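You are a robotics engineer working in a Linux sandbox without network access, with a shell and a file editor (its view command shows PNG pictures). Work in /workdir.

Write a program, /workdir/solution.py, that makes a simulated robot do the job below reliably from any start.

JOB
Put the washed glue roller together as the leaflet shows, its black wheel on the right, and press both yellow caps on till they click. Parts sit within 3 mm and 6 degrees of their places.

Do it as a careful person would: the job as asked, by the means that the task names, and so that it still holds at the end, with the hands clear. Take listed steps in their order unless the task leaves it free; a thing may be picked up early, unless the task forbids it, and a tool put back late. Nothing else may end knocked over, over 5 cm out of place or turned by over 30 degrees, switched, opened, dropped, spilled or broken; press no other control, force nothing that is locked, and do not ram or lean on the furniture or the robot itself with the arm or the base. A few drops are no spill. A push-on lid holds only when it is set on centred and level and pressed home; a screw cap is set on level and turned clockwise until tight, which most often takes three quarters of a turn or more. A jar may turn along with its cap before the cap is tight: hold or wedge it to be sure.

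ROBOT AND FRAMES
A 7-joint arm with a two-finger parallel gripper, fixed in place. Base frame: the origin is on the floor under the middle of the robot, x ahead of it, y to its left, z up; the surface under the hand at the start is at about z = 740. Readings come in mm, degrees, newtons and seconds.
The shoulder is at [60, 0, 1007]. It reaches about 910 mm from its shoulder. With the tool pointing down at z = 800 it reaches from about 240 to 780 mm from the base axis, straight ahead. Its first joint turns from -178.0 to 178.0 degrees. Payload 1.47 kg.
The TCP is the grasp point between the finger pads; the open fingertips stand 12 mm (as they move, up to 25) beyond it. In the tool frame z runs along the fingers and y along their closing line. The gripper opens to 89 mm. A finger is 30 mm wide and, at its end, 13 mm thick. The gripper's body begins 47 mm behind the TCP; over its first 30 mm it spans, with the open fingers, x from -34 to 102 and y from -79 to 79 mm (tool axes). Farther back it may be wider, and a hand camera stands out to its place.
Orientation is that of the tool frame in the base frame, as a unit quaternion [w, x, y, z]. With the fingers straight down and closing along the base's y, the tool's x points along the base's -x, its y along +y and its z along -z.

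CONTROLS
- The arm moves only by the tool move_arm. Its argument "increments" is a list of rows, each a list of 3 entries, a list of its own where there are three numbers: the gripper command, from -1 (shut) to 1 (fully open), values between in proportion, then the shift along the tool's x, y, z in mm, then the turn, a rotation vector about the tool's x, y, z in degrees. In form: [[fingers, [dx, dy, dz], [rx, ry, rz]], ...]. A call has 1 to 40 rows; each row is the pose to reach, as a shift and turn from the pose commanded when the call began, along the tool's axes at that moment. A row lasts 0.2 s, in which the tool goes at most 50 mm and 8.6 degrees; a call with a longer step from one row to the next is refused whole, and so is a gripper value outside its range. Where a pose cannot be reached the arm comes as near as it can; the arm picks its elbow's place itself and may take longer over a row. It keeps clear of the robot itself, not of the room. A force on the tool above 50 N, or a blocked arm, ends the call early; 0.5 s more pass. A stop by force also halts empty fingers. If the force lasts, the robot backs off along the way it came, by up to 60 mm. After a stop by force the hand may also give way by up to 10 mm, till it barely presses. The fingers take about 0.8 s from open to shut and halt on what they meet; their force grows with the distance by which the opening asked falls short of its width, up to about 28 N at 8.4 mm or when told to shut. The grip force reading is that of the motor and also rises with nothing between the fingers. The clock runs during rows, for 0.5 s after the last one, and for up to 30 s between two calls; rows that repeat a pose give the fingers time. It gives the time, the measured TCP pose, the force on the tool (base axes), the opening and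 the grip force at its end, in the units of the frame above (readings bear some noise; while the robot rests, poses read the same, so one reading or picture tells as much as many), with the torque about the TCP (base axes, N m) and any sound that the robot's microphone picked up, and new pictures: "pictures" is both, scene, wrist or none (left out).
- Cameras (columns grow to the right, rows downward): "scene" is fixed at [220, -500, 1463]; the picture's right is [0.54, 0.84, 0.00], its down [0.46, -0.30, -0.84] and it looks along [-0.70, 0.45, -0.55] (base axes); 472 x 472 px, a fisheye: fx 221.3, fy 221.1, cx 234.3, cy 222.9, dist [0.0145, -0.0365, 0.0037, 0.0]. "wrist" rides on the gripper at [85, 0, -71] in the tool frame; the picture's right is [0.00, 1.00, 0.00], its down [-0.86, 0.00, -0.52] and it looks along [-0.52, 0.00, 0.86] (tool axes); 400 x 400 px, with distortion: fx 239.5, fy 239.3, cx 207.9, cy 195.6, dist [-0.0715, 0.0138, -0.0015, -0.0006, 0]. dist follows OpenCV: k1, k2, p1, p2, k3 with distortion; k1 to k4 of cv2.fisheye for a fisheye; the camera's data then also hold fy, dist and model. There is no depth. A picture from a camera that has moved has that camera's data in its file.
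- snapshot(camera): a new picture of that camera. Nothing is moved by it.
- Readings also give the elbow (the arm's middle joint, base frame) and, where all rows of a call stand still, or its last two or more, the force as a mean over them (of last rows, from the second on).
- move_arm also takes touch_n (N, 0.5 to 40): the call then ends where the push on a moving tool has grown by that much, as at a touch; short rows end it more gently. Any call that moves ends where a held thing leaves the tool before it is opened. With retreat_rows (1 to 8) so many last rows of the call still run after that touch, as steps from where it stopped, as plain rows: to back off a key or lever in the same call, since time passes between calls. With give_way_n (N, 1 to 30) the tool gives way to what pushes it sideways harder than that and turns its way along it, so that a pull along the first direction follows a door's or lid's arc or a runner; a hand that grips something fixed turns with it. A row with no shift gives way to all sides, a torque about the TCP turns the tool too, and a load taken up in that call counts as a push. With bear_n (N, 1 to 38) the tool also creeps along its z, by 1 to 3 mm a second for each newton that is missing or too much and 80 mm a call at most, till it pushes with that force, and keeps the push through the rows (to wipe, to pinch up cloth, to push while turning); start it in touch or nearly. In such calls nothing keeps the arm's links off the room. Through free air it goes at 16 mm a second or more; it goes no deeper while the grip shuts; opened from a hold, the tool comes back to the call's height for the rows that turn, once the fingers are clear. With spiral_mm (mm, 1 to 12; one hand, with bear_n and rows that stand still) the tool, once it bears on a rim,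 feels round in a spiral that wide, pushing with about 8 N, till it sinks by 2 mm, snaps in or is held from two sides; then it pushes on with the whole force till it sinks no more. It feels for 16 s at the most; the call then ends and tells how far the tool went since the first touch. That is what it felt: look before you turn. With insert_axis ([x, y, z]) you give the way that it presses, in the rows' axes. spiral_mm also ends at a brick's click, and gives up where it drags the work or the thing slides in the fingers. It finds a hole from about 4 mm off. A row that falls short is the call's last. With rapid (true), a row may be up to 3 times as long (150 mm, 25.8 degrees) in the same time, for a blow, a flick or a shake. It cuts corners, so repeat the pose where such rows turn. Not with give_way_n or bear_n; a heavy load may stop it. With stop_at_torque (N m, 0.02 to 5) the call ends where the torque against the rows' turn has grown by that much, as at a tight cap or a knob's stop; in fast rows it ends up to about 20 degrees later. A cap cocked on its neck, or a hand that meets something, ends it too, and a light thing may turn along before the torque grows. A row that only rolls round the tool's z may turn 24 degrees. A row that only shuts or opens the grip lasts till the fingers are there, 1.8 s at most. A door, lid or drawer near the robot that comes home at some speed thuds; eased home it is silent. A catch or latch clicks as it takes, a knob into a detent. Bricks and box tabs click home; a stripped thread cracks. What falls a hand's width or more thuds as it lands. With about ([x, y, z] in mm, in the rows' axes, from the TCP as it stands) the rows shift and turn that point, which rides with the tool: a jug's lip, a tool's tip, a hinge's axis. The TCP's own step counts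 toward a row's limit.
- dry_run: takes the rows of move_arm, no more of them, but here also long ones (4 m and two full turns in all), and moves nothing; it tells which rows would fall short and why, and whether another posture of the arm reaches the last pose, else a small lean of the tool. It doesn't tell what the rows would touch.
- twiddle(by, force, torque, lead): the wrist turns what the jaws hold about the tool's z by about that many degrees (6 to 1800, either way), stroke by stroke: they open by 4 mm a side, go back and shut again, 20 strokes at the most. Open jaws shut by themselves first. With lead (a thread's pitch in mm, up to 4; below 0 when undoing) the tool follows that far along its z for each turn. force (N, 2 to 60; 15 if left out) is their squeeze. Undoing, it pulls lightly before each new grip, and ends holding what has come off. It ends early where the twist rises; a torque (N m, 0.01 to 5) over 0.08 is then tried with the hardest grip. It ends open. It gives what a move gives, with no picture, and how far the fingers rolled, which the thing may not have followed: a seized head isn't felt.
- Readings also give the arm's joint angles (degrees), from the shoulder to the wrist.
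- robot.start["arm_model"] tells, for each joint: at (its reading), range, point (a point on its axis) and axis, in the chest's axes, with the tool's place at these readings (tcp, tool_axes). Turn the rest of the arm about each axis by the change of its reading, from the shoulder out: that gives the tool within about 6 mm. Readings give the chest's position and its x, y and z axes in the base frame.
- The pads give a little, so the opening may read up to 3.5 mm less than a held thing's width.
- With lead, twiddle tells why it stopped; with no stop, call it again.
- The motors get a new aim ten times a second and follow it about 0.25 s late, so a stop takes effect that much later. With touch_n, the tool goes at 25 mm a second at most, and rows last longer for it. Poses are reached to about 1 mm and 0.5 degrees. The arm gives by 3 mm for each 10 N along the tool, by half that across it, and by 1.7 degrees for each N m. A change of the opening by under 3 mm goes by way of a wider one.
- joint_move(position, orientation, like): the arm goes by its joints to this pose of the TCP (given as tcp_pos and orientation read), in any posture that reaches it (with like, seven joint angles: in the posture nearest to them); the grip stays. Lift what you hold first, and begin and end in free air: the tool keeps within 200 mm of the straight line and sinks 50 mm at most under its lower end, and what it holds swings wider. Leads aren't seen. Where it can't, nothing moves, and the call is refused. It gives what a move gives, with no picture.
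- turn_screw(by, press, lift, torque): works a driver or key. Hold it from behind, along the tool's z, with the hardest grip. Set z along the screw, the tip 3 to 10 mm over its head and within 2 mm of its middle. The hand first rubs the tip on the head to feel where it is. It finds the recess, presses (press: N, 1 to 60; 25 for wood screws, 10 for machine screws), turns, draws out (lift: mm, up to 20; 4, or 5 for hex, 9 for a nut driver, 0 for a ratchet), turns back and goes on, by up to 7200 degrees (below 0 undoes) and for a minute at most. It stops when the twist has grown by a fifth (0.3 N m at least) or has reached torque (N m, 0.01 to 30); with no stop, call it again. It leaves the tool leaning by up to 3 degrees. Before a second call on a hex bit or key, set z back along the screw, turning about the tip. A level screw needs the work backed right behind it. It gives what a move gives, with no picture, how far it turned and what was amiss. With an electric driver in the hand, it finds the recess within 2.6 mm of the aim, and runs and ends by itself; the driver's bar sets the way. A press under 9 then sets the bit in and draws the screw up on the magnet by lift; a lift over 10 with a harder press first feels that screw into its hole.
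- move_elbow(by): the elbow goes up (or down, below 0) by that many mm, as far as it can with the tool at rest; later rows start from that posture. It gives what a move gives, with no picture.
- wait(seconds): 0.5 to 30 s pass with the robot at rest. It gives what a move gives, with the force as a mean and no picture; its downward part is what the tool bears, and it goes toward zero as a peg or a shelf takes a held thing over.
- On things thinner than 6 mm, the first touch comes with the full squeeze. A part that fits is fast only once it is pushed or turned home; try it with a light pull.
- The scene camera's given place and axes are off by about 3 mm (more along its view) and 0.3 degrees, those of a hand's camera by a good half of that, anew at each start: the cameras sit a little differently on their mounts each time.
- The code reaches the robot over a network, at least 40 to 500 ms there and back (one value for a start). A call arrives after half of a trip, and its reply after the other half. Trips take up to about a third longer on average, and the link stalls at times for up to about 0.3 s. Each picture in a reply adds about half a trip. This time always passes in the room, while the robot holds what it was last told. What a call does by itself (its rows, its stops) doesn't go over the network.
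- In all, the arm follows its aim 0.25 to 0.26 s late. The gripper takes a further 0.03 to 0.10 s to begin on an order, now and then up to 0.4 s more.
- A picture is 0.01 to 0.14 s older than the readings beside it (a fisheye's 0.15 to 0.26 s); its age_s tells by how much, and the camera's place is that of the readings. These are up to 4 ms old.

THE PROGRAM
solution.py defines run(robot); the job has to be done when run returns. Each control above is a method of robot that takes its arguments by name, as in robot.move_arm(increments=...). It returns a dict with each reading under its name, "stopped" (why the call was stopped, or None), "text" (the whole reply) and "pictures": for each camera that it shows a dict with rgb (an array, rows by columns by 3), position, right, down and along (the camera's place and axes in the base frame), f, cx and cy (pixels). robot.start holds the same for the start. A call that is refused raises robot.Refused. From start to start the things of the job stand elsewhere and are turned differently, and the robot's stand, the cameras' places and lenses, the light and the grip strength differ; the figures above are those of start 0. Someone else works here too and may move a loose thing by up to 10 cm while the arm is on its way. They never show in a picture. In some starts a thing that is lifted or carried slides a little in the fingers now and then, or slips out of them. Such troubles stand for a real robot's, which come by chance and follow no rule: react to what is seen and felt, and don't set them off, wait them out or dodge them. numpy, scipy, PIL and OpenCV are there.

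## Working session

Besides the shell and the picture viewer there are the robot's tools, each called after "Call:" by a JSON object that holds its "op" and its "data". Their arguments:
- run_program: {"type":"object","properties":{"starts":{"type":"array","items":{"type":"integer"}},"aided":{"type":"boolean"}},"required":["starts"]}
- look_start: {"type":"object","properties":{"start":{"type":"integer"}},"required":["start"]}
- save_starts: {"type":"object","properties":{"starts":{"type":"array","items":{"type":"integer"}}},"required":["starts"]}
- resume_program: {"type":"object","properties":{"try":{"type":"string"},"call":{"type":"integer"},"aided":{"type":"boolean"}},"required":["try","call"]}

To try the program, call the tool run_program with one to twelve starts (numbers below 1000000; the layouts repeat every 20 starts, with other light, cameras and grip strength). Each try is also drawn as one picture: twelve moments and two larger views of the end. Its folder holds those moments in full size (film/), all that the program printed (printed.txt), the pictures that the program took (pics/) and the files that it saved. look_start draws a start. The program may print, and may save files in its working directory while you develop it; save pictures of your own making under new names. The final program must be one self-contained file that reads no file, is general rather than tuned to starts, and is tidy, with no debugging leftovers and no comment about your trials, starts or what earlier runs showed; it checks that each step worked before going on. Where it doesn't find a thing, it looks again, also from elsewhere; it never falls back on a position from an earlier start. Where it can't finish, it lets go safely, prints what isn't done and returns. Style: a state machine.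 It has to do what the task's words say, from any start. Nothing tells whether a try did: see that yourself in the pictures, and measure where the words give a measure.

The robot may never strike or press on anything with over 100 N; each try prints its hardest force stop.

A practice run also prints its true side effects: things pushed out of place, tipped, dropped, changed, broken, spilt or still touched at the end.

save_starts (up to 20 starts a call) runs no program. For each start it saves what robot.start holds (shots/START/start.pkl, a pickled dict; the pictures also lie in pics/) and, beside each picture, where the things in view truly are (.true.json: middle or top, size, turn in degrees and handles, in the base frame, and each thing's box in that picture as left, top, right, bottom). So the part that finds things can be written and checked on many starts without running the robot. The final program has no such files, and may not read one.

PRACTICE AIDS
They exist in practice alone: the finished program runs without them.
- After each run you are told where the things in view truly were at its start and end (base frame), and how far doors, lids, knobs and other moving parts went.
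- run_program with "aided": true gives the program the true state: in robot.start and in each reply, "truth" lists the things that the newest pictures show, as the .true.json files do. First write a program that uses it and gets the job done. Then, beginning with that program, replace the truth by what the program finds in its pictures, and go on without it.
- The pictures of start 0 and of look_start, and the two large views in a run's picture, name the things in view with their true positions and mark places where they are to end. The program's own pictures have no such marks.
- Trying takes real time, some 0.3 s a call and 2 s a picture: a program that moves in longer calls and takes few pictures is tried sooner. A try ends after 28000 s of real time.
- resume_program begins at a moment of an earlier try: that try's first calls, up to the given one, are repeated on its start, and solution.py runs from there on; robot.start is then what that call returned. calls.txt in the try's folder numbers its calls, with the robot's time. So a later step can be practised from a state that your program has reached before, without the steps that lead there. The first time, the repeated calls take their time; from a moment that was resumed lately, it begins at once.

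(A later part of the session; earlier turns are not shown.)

```bash
cd /workdir && ls -la . src tools && cat src/10_geometry.py src/20_shapes.py
```

```text
.:
total 68
drwxr-xr-x  9 agent agent  4096 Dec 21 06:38 .
drwxr-xr-x 22 root  root   4096 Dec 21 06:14 ..
drwxr-xr-x  2 agent agent  4096 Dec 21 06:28 out
drwxr-xr-x  2 agent agent  4096 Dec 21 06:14 pics
drwxr-xr-x  9 agent agent  4096 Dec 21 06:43 runs
drwxr-xr-x 22 agent agent  4096 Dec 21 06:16 shots
-rw-r--r--  1 agent agent 30575 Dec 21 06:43 solution.py
drwxr-xr-x  2 agent agent  4096 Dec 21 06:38 src
drwxr-xr-x  3 agent agent  4096 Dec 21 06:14 start0
drwxr-xr-x  2 agent agent  4096 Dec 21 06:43 tools

src:
total 40
drwxr-xr-x 2 agent agent  4096 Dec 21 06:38 .
drwxr-xr-x 9 agent agent  4096 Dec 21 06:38 ..
-rw-r--r-- 1 agent agent  2292 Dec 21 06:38 10_geometry.py
-rw-r--r-- 1 agent agent 14067 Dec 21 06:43 20_shapes.py
-rw-r--r-- 1 agent agent  7155 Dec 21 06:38 30_vision.py
-rw-r--r-- 1 agent agent  3543 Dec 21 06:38 50_arm.py

tools:
total 88
drwxr-xr-x 2 agent agent 4096 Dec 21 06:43 .
drwxr-xr-x 9 agent agent 4096 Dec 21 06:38 ..
-rw-r--r-- 1 agent agent 3810 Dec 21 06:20 base.py
-rw-r--r-- 1 agent agent 1010 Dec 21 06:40 dev.py
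-rw-r--r-- 1 agent agent 5238 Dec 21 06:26 edge0.py
-rw-r--r-- 1 agent agent  945 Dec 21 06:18 ex1.py
-rw-r--r-- 1 agent agent 1238 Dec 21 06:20 ex2.py
-rw-r--r-- 1 agent agent 1527 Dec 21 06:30 ex3.py
-rw-r--r-- 1 agent agent 1356 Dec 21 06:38 ex4.py
-rw-r--r-- 1 agent agent 1005 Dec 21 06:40 ex5.py
-rw-r--r-- 1 agent agent 2508 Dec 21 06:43 ex6.py
-rw-r--r-- 1 agent agent 2216 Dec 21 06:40 exlib.py
-rw-r--r-- 1 agent agent 1793 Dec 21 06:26 fitframe.py
-rw-r--r-- 1 agent agent 1287 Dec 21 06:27 fitframe2.py
-rw-r--r-- 1 agent agent 3967 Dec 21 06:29 fitparts.py
-rw-r--r-- 1 agent agent  934 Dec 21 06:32 micro.py
-rwxr-xr-x 1 agent agent  112 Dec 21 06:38 mk.sh
-rw-r--r-- 1 agent agent  427 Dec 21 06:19 mont.py
-rw-r--r-- 1 agent agent  541 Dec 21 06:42 show.py
-rw-r--r-- 1 agent agent 1013 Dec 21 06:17 tab.py
-rw-r--r-- 1 agent agent 1547 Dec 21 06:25 vis0.py
"""Assemble the glue roller: trough, wiper, brass roller, rubber roller, two caps, shelf.

Every part is found by fitting its known outline to wrist-camera pictures, gripped where the
hand is clear of all that is known, aimed by sight against the frame and seated by feel.
Lengths are in mm, angles in degrees, forces in N; poses are 4 x 4 matrices in the base frame.
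"""
import itertools

import cv2
import numpy as np
from scipy.spatial.transform import Rotation

TABLE = 740.0
SHOULDER = np.array([60.0, 0.0, 1007.0])
X, Y, Z = np.eye(3)


# ---------------------------------------------------------------- poses

def pose(position=(0, 0, 0), axes=None):
    result = np.eye(4)
    result[:3, 3] = position
    if axes is not None:
        result[:3, :3] = axes
    return result


def shift(x=0.0, y=0.0, z=0.0):
    return pose((x, y, z))


def turn(x=0.0, y=0.0, z=0.0):
    return pose(axes=Rotation.from_rotvec([x, y, z], degrees=True).as_matrix())


def twist(six):
    """The pose of a shift (first three) and a rotation vector (last three)."""
    return shift(*six[:3]) @ turn(*six[3:])


def untwist(p):
    return np.r_[p[:3, 3], Rotation.from_matrix(p[:3, :3]).as_rotvec(degrees=True)]


def inverse(p):
    return pose(-p[:3, :3].T @ p[:3, 3], p[:3, :3].T)


def apply(p, points):
    return np.asarray(points, float) @ p[:3, :3].T + p[:3, 3]


def blend(a, b, share):
    return a @ twist(share * untwist(inverse(a) @ b))


def norm(v):
    return np.linalg.norm(v, axis=-1)


def unit(v):
    return v / np.maximum(norm(v), 1e-9)[..., None]


def wrap(angle):
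    return (angle + 180.0) % 360.0 - 180.0


def heading(v):
    return float(np.degrees(np.arctan2(v[1], v[0])))


def direction(angle):
    return np.array([np.cos(np.radians(angle)), np.sin(np.radians(angle)), 0.0])


def azimuth(position):
    return heading(np.asarray(position) - SHOULDER)


def hand(position, yaw, lean=(0, 0, 0)):
    """The tool pointing down with its x at the heading yaw, then leant by a rotation vector."""
    return shift(*position) @ turn(*lean) @ turn(z=yaw) @ turn(x=180)


def yaw_and_lean(tool):
    along = tool[:3, 2]
    axis = np.cross(-Z, along)
    lean = unit(axis) * np.degrees(np.arctan2(norm(axis), -along[2]))
    return heading((turn(*-lean) @ tool)[:3, 0]), lean


# ---------------------------------------------------------------- shapes

class Shape:
    """A solid of boxes and of rods along its axes, with the edges that a camera can see."""

    def __init__(self, colour=None, twins=()):
        self.colour = colour
        self.twins = [np.eye(4), *twins]        # turns that leave it looking the same
        self.low, self.high = np.zeros((0, 3)), np.zeros((0, 3))
        self.rods, self.round_sides = [], []
        self.points, self.tangents = np.zeros((0, 3)), np.zeros((0, 3))
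        self.patches = np.zeros((0, 3))         # points of its surface that have its colour

    def box(self, a, b):
        self.low = np.vstack([self.low, np.minimum(a, b)])
        self.high = np.vstack([self.high, np.maximum(a, b)])

    def rod(self, centre, axis, a, b, radius, outlined=True):
        self.rods.append((np.array(centre, float), axis, min(a, b), max(a, b), radius))
        if outlined:
            self.round_sides.append(self.rods[-1])

    def edge(self, a, b, spacing=3.0, trim=1.2):
        a, b = np.array(a, float), np.array(b, float)
        length = norm(b - a)
        trim = min(trim, 0.4 * length)
        count = max(1, round((length - 2 * trim) / spacing))
        steps = trim + (length - 2 * trim) * (np.arange(count) + 0.5) / count
        self.points = np.vstack([self.points, a + steps[:, None] * unit(b - a)])
        self.tangents = np.vstack([self.tangents, np.tile(unit(b - a), (count, 1))])

    def loop(self, corners, z, **style):
        for a, b in zip(corners, corners[1:] + corners[:1]):
            self.edge((*a, z), (*b, z), **style)

    def rectangle(self, a, b, z, **style):
        self.loop([(-a, -b), (a, -b), (a, b), (-a, b)], z, **style)

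    def ring(self, centre, axis, radius, count):
        angles = np.arange(count)[:, None] * 2 * np.pi / count
        u, v = np.eye(3)[(axis + 1) % 3], np.eye(3)[(axis + 2) % 3]
        self.points = np.vstack([self.points, centre + radius * (np.cos(angles) * u + np.sin(angles) * v)])
        self.tangents = np.vstack([self.tangents, np.cos(angles) * v - np.sin(angles) * u])

    def paint(self, xs, ys, zs):
        self.patches = np.vstack([self.patches, list(itertools.product(xs, ys, zs))])

    def outline(self, eye):
        """Points and tangents of all edges, with the rods' sides as seen from the eye."""
        points, tangents = [self.points], [self.tangents]
        for centre, axis, a, b, radius in self.round_sides:
            along = np.eye(3)[axis]
            toward = (eye - centre) * (1 - along)
            share = min(radius / norm(toward), 0.99)
            steps = np.arange(a + 1.5, b - 1, 3.0)[:, None] * along
            for side in (1, -1):
                out = share * unit(toward) + side * np.sqrt(1 - share ** 2) * np.cross(along, unit(toward))
                points.append(centre + radius * out + steps)
                tangents.append(np.tile(along, (len(steps), 1)))
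        return np.vstack(points), np.vstack(tangents)

    def hides(self, eye, points, grow=-0.3):
        """Which points lie behind the solid, grown by so much, as seen from the eye."""
        rays = points - eye
        rays = np.where(np.abs(rays) < 1e-9, 1e-9, rays)
        a = (self.low - grow - eye)[:, None] / rays
        b = (self.high + grow - eye)[:, None] / rays
        enter, leave = np.minimum(a, b).max(2), np.maximum(a, b).min(2)
        hidden = ((enter < leave) & (enter < 1) & (leave > 0)).any(0)
        for centre, axis, low, high, radius in self.rods:
            across = [i for i in range(3) if i != axis]
            start, flat = (eye - centre)[across], rays[:, across]
            square, half = (flat ** 2).sum(1), flat @ start
            reach = half ** 2 - square * (start @ start - (radius + grow) ** 2)
            root = np.sqrt(np.maximum(reach, 0))
            a, b = (low - grow - eye[axis]) / rays[:, axis], (high + grow - eye[axis]) / rays[:, axis]
            enter = np.maximum((-half - root) / square, np.minimum(a, b))
            leave = np.minimum((-half + root) / square, np.maximum(a, b))
            hidden |= (reach > 0) & (enter < leave) & (enter < 1) & (leave > 0)
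        return hidden

    def distance(self, points):
        """How far each point lies outside the solid (below 0 inside)."""
        def outside(excess):
            return norm(np.maximum(excess, 0)) + np.minimum(excess.max(-1), 0)

        result = np.full(len(points), np.inf)
        for low, high in zip(self.low, self.high):
            result = np.minimum(result, outside(np.maximum(low - points, points - high)))
        for centre, axis, low, high, radius in self.rods:
            radial = norm((points - centre) * (1 - np.eye(3)[axis])) - radius
            axial = np.maximum(low - points[:, axis], points[:, axis] - high)
            result = np.minimum(result, outside(np.c_[radial, axial]))
        return result

    def skin(self, spacing):
        """Points all over the surface."""
        def steps(a, b):
            return np.linspace(a, b, int(np.ceil((b - a) / spacing)) + 1)

        points = []
        for low, high in zip(self.low, self.high):
            grid = np.stack(np.meshgrid(*map(steps, low, high)), -1).reshape(-1, 3)
            points.append(grid[((grid == low) | (grid == high)).any(1)])
        for centre, axis, low, high, radius in self.rods:
            angles = steps(0, 2 * np.pi * radius)[1:, None] / radius
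            e = np.roll(np.eye(3), -axis, axis=0)
            circle = centre + radius * (np.cos(angles) * e[1] + np.sin(angles) * e[2])
            points += [circle + h * e[0] for h in steps(low, high)]
        return np.vstack(points)


def frame_shape():
    """Origin on the table between the axle slots; x to the right, the posts toward -y."""
    s = Shape("red")
    s.box((-89.7, -81.8, 0), (89.7, 54.4, 10.3))
    s.box((-86, -78, 0), (86, 50.5, 12))
    for z in (10.3, 4.0):
        s.loop([(-89.7, -81.8), (89.7, -81.8), (89.7, 54.4), (-89.7, 54.4)], z, trim=4, spacing=4)
    s.paint((-84, -55, -20, 20, 55, 84), (-75, -42, -15, 15, 46), (12,))
    for side in (1, -1):
        inner, middle, outer = 66.1 * side, 72.0 * side, 78.0 * side
        s.box((inner, -23.9, 0), (outer, -4.6, 105.9))
        s.box((inner, -23.9, 0), (outer, 22.6, 52))
        s.box((inner, -23.9, 0), (outer, 37.9, 48))
        s.box((inner, 4.6, 0), (outer, 22.6, 105.9))
        s.box((inner, 26.4, 0), (outer, 37.9, 105.9))
        s.box((middle, 4.6, 0), (outer, 37.9, 105.9))
        s.box((-50, 29.3 * side, 0), (50, 32.7 * side, 15))
        s.loop([(inner, -23.9), (outer, -23.9), (outer, -4.6), (inner, -4.6)], 105.9, spacing=2)
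        s.loop([(inner, 4.6), (outer, 4.6), (outer, 37.9), (inner, 37.9), (inner, 26.4),
                (middle, 26.4), (middle, 22.6), (inner, 22.6)], 105.9, spacing=2)
        for x in (inner, outer):
            for y, z in ((-23.9, 12), (37.9, 12), (-4.6, 52), (4.6, 52)):
                s.edge((x, y, z), (x, y, 105.9), spacing=4)
        for y in (22.6, 26.4):
            s.edge((inner, y, 48), (inner, y, 105.9), spacing=4)
        s.edge((inner, -23.9, 12), (inner, 37.9, 12), spacing=4)
        s.paint((inner, outer), (-14, 13, 32), (40, 70, 98))
        s.rod((40 * side, -56, 0), 2, 12, 65.6, 6.8)
        s.rod((40 * side, -56, 0), 2, 65.6, 75.0, 3.5, outlined=False)
        s.ring((40 * side, -56, 65.6), 2, 6.8, 16)
    return s


def trough_shape():
    s = Shape("grey", [turn(z=180)])
    s.box((-63.6, -27.7, -14), (63.6, 27.7, -11))
    for side in (1, -1):
        s.box((-63.6, 25.3 * side, -14), (63.6, 27.7 * side, 13.5))
        s.box((61.2 * side, -27.7, -14), (63.6 * side, 27.7, 13.5))
    s.rectangle(63.6, 27.7, 13.5, trim=7)
    s.rectangle(61.2, 25.3, 13.5, trim=5)
    s.rectangle(63.6, 27.7, -12, trim=7)
    s.paint((-50, -25, 0, 25, 50), (-26.5, 26.5), (13.5,))
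    s.paint((-50, -25, 0, 25, 50), (-14, 0, 14), (-14, -11))
    s.paint((-50, -25, 0, 25, 50), (-27.7, 27.7), (0,))
    return s


def wiper_shape():
    s = Shape("blue", [turn(z=180)])
    s.box((-71.2, -1.5, -26), (71.2, 1.5, -3.6))
    s.box((-15.9, -1.5, -26), (15.9, 1.5, 26))
    for y in (1.5, -1.5):
        s.edge((-71.2, y, -26), (71.2, y, -26))
        s.edge((-13, y, 26), (13, y, 26), spacing=2)
        for side in (1, -1):
            s.edge((71.2 * side, y, -26), (71.2 * side, y, -3.6), spacing=1.5)
            s.edge((71.2 * side, y, -3.6), (15.9 * side, y, -3.6))
            s.edge((15.9 * side, y, -3.6), (15.9 * side, y, 23), spacing=2)
    for side, z in itertools.product((1, -1), (-26, -3.6)):
        s.edge((71.2 * side, -1.5, z), (71.2 * side, 1.5, z), spacing=0.4, trim=0.9)
    s.paint((-64, -54, -30, -20, -8, 8, 20, 30, 54, 64), (-1.5, 1.5), (-18, -10))
    s.paint((-9, 0, 9), (-1.5, 1.5), (2, 11, 19))
    return s


def roller_shape(colour, radius, wheel):
    """Origin in the middle of the barrel, x along the axle toward the wheel, if it has one."""
    s = Shape(colour, [] if wheel else [turn(z=180)])
    centre = (0, 0, 0)
    s.rod(centre, 0, -53.2, 53.2, radius)
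    s.rod(centre, 0, -81.6, 86 if wheel else 81.6, 3.95, outlined=False)
    for side in (1, -1):
        s.rod(centre, 0, 64.5 * side, 81.6 * side, 3.95)
        s.rod(centre, 0, 59.8 * side, 63.8 * side, 6.6, outlined=False)
        s.ring((53.2 * side, 0, 0), 0, radius - 0.7, 32)
        s.ring((63.8 * side, 0, 0), 0, 6.4, 12)
        if side < 0 or not wheel:
            s.ring((81.5 * side, 0, 0), 0, 3.8, 10)
    if wheel:
        s.rod(centre, 0, 86.1, 99.6, 20.7)
        s.ring((86.1, 0, 0), 0, 20.5, 32)
        s.ring((99.6, 0, 0), 0, 20.5, 32)
    for angle in range(0, 360, 30):
        y, z, _ = radius * direction(angle)
        s.paint((-45, -27, -9, 9, 27, 45), (y,), (z,))
    return s


def cap_shape():
    """The channel runs along y and opens toward -z."""
    s = Shape("yellow", [turn(z=180)])
    s.box((-9.6, -13.7, -2), (9.6, 13.7, 9.4))
    s.rectangle(9.6, 13.7, 9.4, spacing=1.5, trim=2)
    for side in (1, -1):
        s.box((6.5 * side, -13.7, -9.8), (9.6 * side, 13.7, 0))
        for x in (6.5, 9.6):
            s.edge((x * side, -13.7, -9.8), (x * side, 13.7, -9.8), spacing=1.5)
        s.edge((-6.5, 13.7 * side, -2), (6.5, 13.7 * side, -2), spacing=1.5)
        for y in (13.7, -13.7):
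            s.edge((9.6 * side, y, -9.8), (9.6 * side, y, 9.4), spacing=1.5)
            s.edge((6.5 * side, y, -9.8), (6.5 * side, y, -2), spacing=1.5)
            s.edge((6.5 * side, y, -9.8), (9.6 * side, y, -9.8), spacing=1.5)
    s.paint((-6, 0, 6), (-10, 0, 10), (9.4,))
    s.paint((-4, 4), (-10, 0, 10), (-2,))
    s.paint((-9.6, 9.6), (-10, 0, 10), (-6, 0, 6))
    s.paint((-6, 0, 6), (-13.7, 13.7), (1, 6))
    return s


def shelf_shape():
    s = Shape("wood", [turn(z=180), turn(x=180), turn(y=180)])
    s.box((-56, -23.9, -4.7), (56, 23.9, 4.7))
    for z in (4.7, -4.7):
        s.rectangle(56, 23.9, z, spacing=2.5, trim=2)
        for x in (40, -40):
            s.ring((x, 0, z), 2, 4.1, 16)
    s.paint((-51, -28, -10, 10, 28, 51), (-18, 0, 18), (-4.7, 4.7))
    return s


def rack_shape():
    """Origin on the table under the rubber roller's forks; the wiper's pegs lie toward +y."""
    s = Shape("wood")
    s.box((-65, -112, 0), (65, 107, 8))
    for z in (8, 1):
        s.loop([(-65, -112), (65, -112), (65, 107), (-65, 107)], z, spacing=4, trim=3)
    s.paint((-55, -20, 20, 55), (-107, -45, -30, 30, 45, 98), (8,))
    for side, flank in itertools.product((1, -1), (1, -1)):
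        for y, axle in ((0, 34), (-80, 38)):
            s.box((65 * side, y, 0), (71 * side, y + 13 * flank, axle - 4))
            s.box((65 * side, y + 4.8 * flank, 0), (71 * side, y + 13 * flank, axle + 6))
            s.loop([(65 * side, y + 4.8 * flank), (71 * side, y + 4.8 * flank),
                    (71 * side, y + 13 * flank), (65 * side, y + 13 * flank)], axle + 6)
        s.box((42 * side, 74 + 2.3 * flank, 0), (48 * side, 74 + 10 * flank, 20))
        s.loop([(42 * side, 74 + 2.3 * flank), (48 * side, 74 + 2.3 * flank),
                (48 * side, 74 + 10 * flank), (42 * side, 74 + 10 * flank)], 20)
    return s


def reach_of_tips(opening):
    """How far the fingertips stand beyond the TCP."""
    return float(np.interp(opening, (0, 25, 44, 58, 71, 89), (25, 25, 23.7, 21, 17.8, 12.2)))


def gripper_shape(opening, as_seen=False):
    """The hand in the tool frame: all that may collide, or only what hides things from its camera."""
    s = Shape()
    gap, tip = opening / 2, reach_of_tips(opening)
    for side in (1, -1):
        s.box((-15, gap * side, tip - 45), (15, (gap + (9 if as_seen else 13)) * side, tip))
        s.box((-15, gap * side, tip - 45), (15, (gap + 13) * side, tip - 16))
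        s.box((-18, gap * side, tip - 54), (18, (gap + 23) * side, tip - 39))
        s.box((-18, gap * side, -77), (18, max(gap + 35, 50) * side, tip - 52))
    if not as_seen:
        s.box((-34, -55, -77), (102, 55, -47))
        s.box((-40, -55, -130), (108, 55, -77))
        s.box((-48, -48, -300), (48, 48, -130))
    return s


FRAME, TROUGH, WIPER, CAP, SHELF, RACK = (
    frame_shape(), trough_shape(), wiper_shape(), cap_shape(), shelf_shape(), rack_shape())
BRASS, RUBBER = roller_shape("brass", 19.9, True), roller_shape("black", 11.9, False)


class Thing:
    """A shape at a pose. Its slack tells how far a fit may shift and turn it, in base axes."""
    ON_TABLE = (30, 30, 0.3, 0.08, 0.08, 20)
    FREE = (30, 30, 30, 20, 20, 20)

    def __init__(self, shape, at, slack=ON_TABLE):
        self.shape, self.pose, self.slack = shape, at, slack
        self.support = 0.0      # share of its visible edges that the last fit found
        self.seen = 0           # how many edge points were in view

    @property
    def position(self):
        return self.pose[:3, 3]

    def hides(self, eye, points, grow):
        back = inverse(self.pose)
        return self.shape.hides(apply(back, eye), apply(back, points), grow)

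    def distance(self, points):
        return self.shape.distance(apply(inverse(self.pose), points))
```

```bash
cd /workdir && cat src/30_vision.py src/50_arm.py
```

```text
# ---------------------------------------------------------------- seeing

CAMERA_IN_TOOL = shift(85.3, 0, -70.8) @ turn(y=-31.2) @ turn(z=90)


class View:
    """A wrist picture with the pose of the camera that took it."""

    def __init__(self, picture, tcp_position, opening, mount):
        self.data = picture
        self.smooth = cv2.GaussianBlur(picture["rgb"].astype(np.float32), (0, 0), 0.6)
        axes = Rotation.from_matrix(np.c_[picture["right"], picture["down"], picture["along"]]).as_matrix()
        self.tool = pose(picture["position"], axes) @ inverse(CAMERA_IN_TOOL)
        self.tool[:3, 3] = (self.tool[:3, 3] + tcp_position) / 2
        self.mount = mount      # shared estimate of how the camera really sits on the hand
        self.jitter = np.zeros(6)
        self.fingers = gripper_shape(opening, as_seen=True)

    @property
    def camera(self):
        return self.tool @ twist(self.jitter) @ CAMERA_IN_TOOL @ twist(self.mount)

    def project(self, points, camera=None):
        local = apply(inverse(self.camera if camera is None else camera), points)
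        flat = np.clip(local[..., :2] / np.maximum(local[..., 2:], 1.0), -1.5, 1.5)
        x, y = flat[..., 0], flat[..., 1]
        k1, k2, p1, p2, k3 = self.data["dist"]
        r = x * x + y * y
        gain = 1 + r * (k1 + r * (k2 + r * k3))
        return np.stack([self.data["f"] * (x * gain + 2 * p1 * x * y + p2 * (r + 2 * x * x)) + self.data["cx"],
                         self.data["fy"] * (y * gain + p1 * (r + 2 * y * y) + 2 * p2 * x * y) + self.data["cy"]], -1)

    def onto(self, pixels, z):
        """Where the rays through these pixels meet the level z."""
        d = self.data
        matrix = np.array([[d["f"], 0, d["cx"]], [0, d["fy"], d["cy"]], [0, 0, 1.0]])
        flat = cv2.undistortPoints(np.reshape(pixels, (-1, 1, 2)).astype(float), matrix, np.array(d["dist"], float))
        camera = self.camera
        rays = np.c_[flat[:, 0], np.ones(len(flat))] @ camera[:3, :3].T
        return camera[:3, 3] + rays * ((z - camera[2, 3]) / np.minimum(rays[:, 2:], -1e-3))

    def shows(self, points, pixels, others=()):
        """Which points lie in the picture, clear of the hand and of the other things."""
        height, width = self.smooth.shape[:2]
        clear = ((pixels > 4) & (pixels < (width - 5, 0.865 * height))).all(1)
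        eye = self.camera[:3, 3]
        clear &= ~Thing(self.fingers, self.tool @ twist(self.jitter)).hides(eye, points, 1.2)
        for other in others:
            clear &= ~other.hides(eye, points, 0.4)
        return clear

    def edges_of(self, thing, others=()):
        """The thing's visible edge points: in the base frame, as pixels, and their normals."""
        camera = self.camera
        eye = apply(inverse(thing.pose), camera[:3, 3])
        local, tangents = thing.shape.outline(eye)
        keep = ~thing.shape.hides(eye, local)
        points, ahead = apply(thing.pose, local[keep]), apply(thing.pose, (local + 0.2 * tangents)[keep])
        pixels = self.project(points, camera)
        along = self.project(ahead, camera) - pixels
        keep = self.shows(points, pixels, others) & (norm(along) > 10 / norm(points - camera[:3, 3]))
        return points[keep], pixels[keep], unit(along[keep])[:, ::-1] * (1, -1)

    def nearest_edges(self, pixels, normals, span):
        """Along each normal, the offset to the likeliest colour step, and that step's strength."""
        steps = np.arange(-span - 1, span + 1.01, 0.5)
        profile = 0
        for aside in (-1, 0, 1):
            spots = (pixels + aside * normals[:, ::-1] * (-1, 1))[:, None] + steps[:, None] * normals[:, None]
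            profile = profile + cv2.remap(self.smooth, spots.astype(np.float32), None, cv2.INTER_CUBIC,
                                          borderMode=cv2.BORDER_REPLICATE) / 3
        slope = norm(profile[:, 2:] - profile[:, :-2])
        inner, offsets = slope[:, 1:-1], steps[2:-2]
        peaks = (inner >= slope[:, :-2]) & (inner > slope[:, 2:])
        merit = peaks * np.minimum(inner, 20 + 0.3 * inner) * np.exp(-(offsets / span) ** 2)
        best, rows = merit.argmax(1), np.arange(len(pixels))
        a, b, c = (slope[rows, best + k] for k in range(3))
        found = merit.max(1) > 0
        return offsets[best] + found * 0.25 * (a - c) / np.minimum(a - 2 * b + c, -1e-6), found * b


def fit(things, views, others=(), spans=(4, 3, 2, 1.5, 1.5), calibrate=False):
    """Move the things, within their slack, until their edges lie on those of the pictures.

    With several views each one's pose may give by its reading noise; with calibrate, the
    camera's mount is estimated too.
    """
    first = [thing.pose for thing in things]
    jitter = (0.45, 0.45, 0.45, 0.07, 0.07, 0.07) if len(views) > 1 else (1e-3,) * 6
    mount = (2, 2, 2, 0.25, 0.25, 0.25) if calibrate else (1e-3,) * 6
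    prior = 1 / np.concatenate([t.slack for t in things] + [jitter] * len(views) + [mount]).astype(float) ** 2

    def levers(gradient, arms):
        return np.c_[gradient, np.radians(np.cross(arms, gradient))]

    for span in spans:
        moved = [np.r_[t.position - p[:3, 3], untwist(t.pose @ inverse(p))[3:]] for t, p in zip(things, first)]
        state = np.concatenate(moved + [v.jitter * (len(views) > 1) for v in views] + [views[0].mount * calibrate])
        normal, pull = np.diag(prior), -prior * state
        for i, thing in enumerate(things):
            found = thing.seen = 0
            for j, view in enumerate(views):
                points, pixels, normals = view.edges_of(thing, [t for t in (*things, *others) if t is not thing])
                if len(points) < 3:
                    continue
                offsets, strength = view.nearest_edges(pixels, normals, span)
                weights = np.clip((strength - 2.5) / 10, 0, 1) / (1 + (offsets / (0.35 * span)) ** 2) ** 2
                found += np.sum(np.clip((strength - 2) / 4, 0, 1) * (np.abs(offsets) < 0.9))
                thing.seen += len(points)
                camera = view.camera
                gradient = np.stack([((view.project(points + 0.01 * e, camera) - pixels) * normals).sum(1) / 0.01
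                                     for e in (X, Y, Z)], 1)
                rows = np.zeros((len(points), len(prior)))
                rows[:, 6 * i:6 * i + 6] = levers(gradient, points - thing.position)
                for column, seat in ((6 * (len(things) + j), view.tool), (len(prior) - 6, camera)):
                    rows[:, column:column + 6] = -levers(gradient @ seat[:3, :3], apply(inverse(seat), points))
                normal += rows.T @ (rows * weights[:, None])
                pull += rows.T @ (weights * offsets)
            thing.support = found / max(thing.seen, 1)
        steps = np.linalg.solve(normal, pull).reshape(-1, 6)
        for thing, step in zip(things, steps):
            thing.pose = pose(thing.position + step[:3], (turn(*step[3:]) @ thing.pose)[:3, :3])
        if len(views) > 1:
            for view, step in zip(views, steps[len(things):]):
                view.jitter = view.jitter + step
        if calibrate:
            views[0].mount += steps[-1]


# ---------------------------------------------------------------- moving

class Arm:
    """The robot, with a running estimate of the pose that it was last told to hold."""

    def __init__(self, robot):
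        self.robot, self.reading = robot, robot.start
        self.aim = self.measured
        self.grip = 1.0
        self.mount = np.zeros(6)
        self.sounds = ""

    @property
    def measured(self):
        w, x, y, z = self.reading["orientation"]
        return pose(self.reading["tcp_pos"], Rotation.from_quat([x, y, z, w]).as_matrix())

    @property
    def opening(self):
        return self.reading["gripper_width"]

    @property
    def force(self):
        return np.array(self.reading.get("mean force", self.reading["wrist_force"]), float)

    def note(self, reading):
        self.reading = reading
        self.sounds += " ".join(line for line in reading["text"].splitlines() if line.startswith("sound"))

    def follow(self, poses, **options):
        """Go through the poses, one to a row. Returns why the arm stopped early, or None."""
        while poses:
            batch, poses = poses[:16], poses[16:]
            steps = [untwist(inverse(self.aim) @ p) for p in batch]
            rows = [[self.grip, step[:3].tolist(), step[3:].tolist()] for step in steps]
            self.note(self.robot.move_arm(increments=rows, **options))
            if self.reading["stopped"]:
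                self.aim = self.nearest_on_way([self.aim] + batch)
                return self.reading["stopped"]
            self.aim = batch[-1]
        return None

    def nearest_on_way(self, poses):
        way = [blend(a, b, share) for a, b in zip(poses, poses[1:]) for share in np.linspace(0, 1, 11)]
        back = inverse(self.measured)
        return min(way, key=lambda p: norm(untwist(back @ p) * (1, 1, 1, 2, 2, 2)))

    def way(self, goal, step=40.0, swing=7.5):
        """Poses along a straight line, the wrist rolling the way that its joint has room for."""
        (yaw, lean), (end_yaw, end_lean) = yaw_and_lean(self.aim), yaw_and_lean(goal)
        start, end = self.aim[:3, 3], goal[:3, 3]
        roll = wrap(end_yaw - yaw)
        if abs(roll) > 25:
            joint = self.reading["joint angles"][6]
            wound = wrap(yaw - azimuth(start) + joint) - joint
            roll = wrap(end_yaw - azimuth(end)) - wound + wrap(azimuth(end) - azimuth(start))
        count = int(max(1, np.ceil(norm(end - start) / step), np.ceil((abs(roll) + norm(end_lean - lean)) / swing)))
        return [hand(start + k * (end - start), yaw + k * roll, lean + k * (end_lean - lean))
                for k in np.arange(1, count + 1) / count]

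    def go(self, goal, step=40.0, swing=7.5, rest=0, **options):
        poses = self.way(goal, step, swing)
        return self.follow(poses + [goal] * rest, **options)

    def open_to(self, opening):
        self.grip = float(np.clip(opening / 44.5 - 1, -1, 1))
        self.follow([self.aim] * 3)

    def wait(self, seconds=0.5):
        self.note(self.robot.wait(seconds=seconds))

    def look(self):
        picture = self.robot.snapshot(camera="wrist")["pictures"]["wrist"]
        return View(picture, self.measured[:3, 3], self.opening, self.mount)


def viewpoint(target, yaw, distance, slant):
    """The tool pose whose camera looks at the target, so far off the vertical, from the heading yaw."""
    tool = hand((0, 0, 0), yaw) @ turn(y=31.2 - slant)
    camera = tool @ CAMERA_IN_TOOL
    return shift(*(target - distance * camera[:3, 2] - camera[:3, 3])) @ tool
```

```bash
cd /workdir && cat tools/mk.sh tools/dev.py tools/exlib.py tools/ex5.py tools/ex6.py tools/show.py tools/tab.py
```

```text
#!/bin/bash
cd /workdir; cat src/[1-5]*.py tools/dev.py tools/$1.py > solution.py; python3 -c "import solution"
# ---- development helpers
import pickle
np.set_printoptions(precision=2,suppress=True,linewidth=170)
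LOG=[]
_look=Arm.look
def _logged(self):
    v=_look(self); LOG.append(dict(pic=v.data,tcp=self.measured[:3,3].copy(),opening=self.opening,mount=self.mount.copy(),aim=self.aim.copy(),t=self.reading['t'])); return v
Arm.look=_logged
def save(): pickle.dump(LOG,open('log.pkl','wb'))
def brief(a,tag=''):
    r=a.reading; print(f"{tag} t={r['t']} off={untwist(inverse(a.aim)@a.measured)} z={r['tcp_pos'][2]} F={a.force} M={r['wrist_torque']} w={r['gripper_width']} g={r['grasp_force']}",(r['stopped'] or '')[:70],a.sounds); a.sounds=''
SHAPES={'roller frame':(FRAME,shift(0,14,-53)),'glue trough':(TROUGH,shift()),'glue wiper':(WIPER,shift()),'brass roller':(BRASS,shift(x=-9)),'rubber roller':(RUBBER,shift()),'feed shelf':(SHELF,shift()),'bearing cap':(CAP,shift())}
def truths(tr,name):
    return [Thing(SHAPES[name][0],shift(*t['centre'])@turn(z=t['yaw'])@SHAPES[name][1]) for t in tr if t['name']==name]
def grasp(tip,yaw,tilt,width): return shift(*tip)@turn(z=yaw)@turn(x=180)@turn(y=tilt)@shift(z=-reach_of_tips(width))
def relyaw(T): return wrap(yaw_and_lean(T)[0]-azimuth(T[:3,3]))
def raised(T,z): T=T.copy(); T[2,3]=z; return T
def travel(a,goal,z=930):
    a.go(raised(a.aim,max(z,a.aim[2,3]))); a.go(raised(goal,max(z,goal[2,3]))); a.go(goal,rest=1)
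def calibrate(a,F):
    a.go(raised(a.aim,1000)); vs=[]
    for yaw,sl in ((120,31),(45,10),(-30,31),(-110,15)):
        a.go(viewpoint(F.position+Z*50,yaw+azimuth(F.position),225,sl),rest=1); vs.append(a.look())
    fit([F],vs,spans=(8,6,4,3,2,1.5,1.5),calibrate=True); print('mount',a.mount,F.support,untwist(F.pose))
def pick(a,P,G,width,extra=16,others=()):
    P.pose=min((P.pose@t for t in P.shape.twins[:2]),key=lambda p:abs(relyaw(p@G)))
    a.open_to(89); travel(a,shift(z=75)@P.pose@G); v=a.look(); fit([P],[v],others,spans=(8,6,4,3,2,1.5,1.5)); print('pick',untwist(P.pose),P.support,P.seen)
    a.aim=blend(a.aim,v.tool,.6)
    a.open_to(width+extra); a.go(shift(z=25)@P.pose@G); a.go(P.pose@G,step=5,touch_n=5); brief(a,'down')
    a.open_to(0); brief(a,'shut'); H=inverse(a.measured)@P.pose; H0=inverse(G)
    a.go(shift(z=50)@a.aim,step=10,rest=3); brief(a,'lifted')
    v=a.look(); P.pose=v.tool@H; P.slack=(3,3,3,3,3,3); fit([P],[v],spans=(8,6,4,3,2,1.5,1.5)); H=inverse(v.tool)@P.pose
    print('held',untwist(inverse(H0)@H),P.support,P.seen); return H
def sight(a,F,P,H,seat,others=()):
    v=a.look(); f=Thing(FRAME,F.pose,(3,3,1,.08,.08,1)); P.pose=v.tool@H; P.slack=(2,2,2,2,2,2)
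    fit([f,P],[v],[Thing(s,F.pose@p) for s,p in others]); H=inverse(v.tool)@P.pose; F.pose=f.pose
    print('  sight',untwist(inverse(f.pose@seat)@P.pose),'sup %.2f %d %.2f %d'%(f.support,f.seen,P.support,P.seen),'frame',untwist(f.pose)[[0,1,2,5]])
    a.aim=blend(a.aim,v.tool,.6)
    return H
def over(a,F,P,H,seat,lift,others=(),sym=True):
    if sym: seat=min((seat@t for t in P.shape.twins[:2]),key=lambda s:abs(relyaw(F.pose@s@inverse(H))))
    travel(a,shift(z=lift+8)@F.pose@seat@inverse(H),z=950)
    for k in range(2):
        H=sight(a,F,P,H,seat,others); a.go(shift(z=lift)@F.pose@seat@inverse(H),rest=1)
    return sight(a,F,P,H,seat,others),seat
exec(open('/workdir/tools/exlib.py').read())
def run(robot):
    a=Arm(robot); tr=robot.start['truth']
    F,=truths(tr,'roller frame'); calibrate(a,F)
    P,=truths(tr,'glue trough')
    H=pick(a,P,grasp((0,0,-1),0,14,56),56)
    H,seat=over(a,F,P,H,shift(z=24),100)
    a.go(shift(z=20)@F.pose@seat@inverse(H),step=5,touch_n=4); brief(a,'in'); H=sight(a,F,P,H,seat)
    a.go(shift(z=-3)@F.pose@seat@inverse(H),step=2,touch_n=4); brief(a,'seat'); H=sight(a,F,P,H,seat)
    a.open_to(68); brief(a,'open'); a.go(shift(z=110)@a.aim,step=10,touch_n=8); brief(a,'out')
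    done=[(TROUGH,seat)]
    P,=truths(tr,'glue wiper')
    H=pick(a,P,grasp((0,0,3),0,0,3),3,extra=20)
    H,seat=over(a,F,P,H,shift(0,24.5,74),62,done)
    a.go(shift(z=45)@F.pose@seat@inverse(H),step=1.5,touch_n=2); brief(a,'in'); H=sight(a,F,P,H,seat,done)
    if a.reading['stopped']:
        a.follow([a.aim]*5,bear_n=8,spiral_mm=3); print(a.reading['text']); brief(a,'spiral'); a.aim=a.measured;H=sight(a,F,P,H,seat,done)
    save()
exec(open('/workdir/tools/exlib.py').read())
def run(robot):
    a=Arm(robot); a.grip=-1; a.mount[:]=[-0.58,2.15,-0.76,-0.2,0.01,0.15]
    F=Thing(FRAME,shift(402,-27.6,740)@turn(z=-97))
    a.open_to(14); a.go(shift(z=110)@a.aim,step=10,touch_n=8); brief(a,'out')
    done=[(TROUGH,shift(z=26)),(WIPER,shift(0,24.5,74))]
    P=Thing(BRASS,shift(344,-240,778)@turn(z=-90))
    H=pick(a,P,grasp((36,0,-5),180,10,40),40)
    H,seat=over(a,F,P,H,shift(z=56),62,done)
    a.go(shift(z=24)@F.pose@seat@inverse(H),step=2,touch_n=4,rest=3); brief(a,'in'); H=sight(a,F,P,H,seat,done)
    a.open_to(48); print(a.reading['text'][-200:]); brief(a,'open'); a.go(shift(z=90)@a.aim,step=10,touch_n=8); brief(a,'out'); a.look()
    done+=[(BRASS,seat)]
    P=Thing(RUBBER,shift(424,-240,774)@turn(z=-90))
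    H=pick(a,P,grasp((36,0,-5),180,10,24),24)
    H,seat=over(a,F,P,H,shift(z=88),30,done)
    a.go(shift(z=-3)@F.pose@seat@inverse(H),step=2,touch_n=4); brief(a,'in'); H=sight(a,F,P,H,seat,done)
    a.open_to(32); brief(a,'open'); a.go(shift(z=70)@a.aim,step=10,touch_n=8); brief(a,'out'); a.look()
    done+=[(RUBBER,seat)]
    for x,y,yaw,side in((439,217,-69,1),(467,143,-132,-1)):
        P=Thing(CAP,shift(x,y,750)@turn(z=yaw))
        H=pick(a,P,grasp((0,0,-3),90,0,20),20)
        H,seat=over(a,F,P,H,shift(72*side,0,108),13,done)
        a.go(shift(z=-3)@F.pose@seat@inverse(H),step=1.5,touch_n=4); brief(a,'in'); H=sight(a,F,P,H,seat,done)
        if side>0: a.follow([a.aim]*5,bear_n=20,spiral_mm=3)
        else: a.follow([a.aim]*8,bear_n=10)
        print(a.reading['text'][-420:]); a.aim=a.measured; brief(a,'spiral'); H=sight(a,F,P,H,seat,done)
        a.open_to(30); brief(a,'open'); a.go(shift(z=25)@a.aim,step=10,touch_n=8); a.open_to(0); a.look()
        a.go(shift(z=-25)@a.aim,step=1.5,touch_n=4); brief(a,'top')
        a.follow([a.aim]*10,bear_n=30); print(a.reading['text'][-300:]); brief(a,'press'); a.aim=a.measured
        a.go(shift(z=50)@a.aim); a.look()
        done+=[(CAP,seat)]
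    P=Thing(SHELF,shift(507,288,745)@turn(z=-85))
    H=pick(a,P,grasp((0,0,-2.5),0,0,48),48)
    H,seat=over(a,F,P,H,shift(0,-56,71),16,done)
    a.go(shift(z=-3)@F.pose@seat@inverse(H),step=1.5,touch_n=4); brief(a,'in'); H=sight(a,F,P,H,seat,done)
    a.follow([a.aim]*5,bear_n=8,spiral_mm=3);print(a.reading['text'][-300:]); a.aim=a.measured; brief(a,'spiral'); H=sight(a,F,P,H,seat,done)
    a.open_to(54); brief(a,'open'); a.go(shift(z=110)@a.aim,step=10,touch_n=8); a.open_to(89); a.look()
    save()
import sys;sys.path.insert(0,'/workdir/tools')
from mont import *
import glob
d=glob.glob(f'/workdir/runs/{int(sys.argv[1]):03d}_*')[0]
fs=sorted(glob.glob(d+'/pics/*wrist.png'))[1:]
ids=eval(sys.argv[2]) if len(sys.argv)>2 else range(len(fs))
ims=[]
for i in ids:
    im=cv2.imread(fs[i])[...,::-1][:355].copy(); cv2.putText(im,str(i%len(fs)),(3,14),0,.5,(255,255,0)); ims.append(im)
cols=int(sys.argv[3]) if len(sys.argv)>3 else 4
print(len(fs),'pictures'); mont(ims,cols,'/workdir/out/a.png',float(sys.argv[4]) if len(sys.argv)>4 else 1)
import json,pickle,numpy as np
from PIL import Image
for s in range(20):
    st=pickle.load(open(f'shots/{s}/start.pkl','rb'))
    print('==',s,st['tcp_pos'],st['orientation'],st['joint angles'],st['chest position'], 'scene',st['pictures']['scene']['position'], 'wf',st['pictures']['wrist']['f'],st['pictures']['wrist']['dist'])
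    seen=set()
    for c in ['scene','wrist']:
        for t in json.load(open(f'shots/{s}/pics/000_{c}.true.json'))['things']:
            k=(t['name'],tuple(t['centre']))
            if k in seen or 'letter' in t['name'] or 'spacer' in t['name']: continue
            seen.add(k)
            print('   ',{a:b for a,b in t.items() if a!='box'}.values())
for c,n in [('scene',472),('wrist',400)]:
    for part in range(2):
        im=Image.new('RGB',(n*4,n*3))
        for i in range(10):
            st=pickle.load(open(f'shots/{part*10+i}/start.pkl','rb'))
            im.paste(Image.fromarray(st['pictures'][c]['rgb']),((i%4)*n,(i//4)*n))
        im.save(f'out/all_{c}{part}.png')
```

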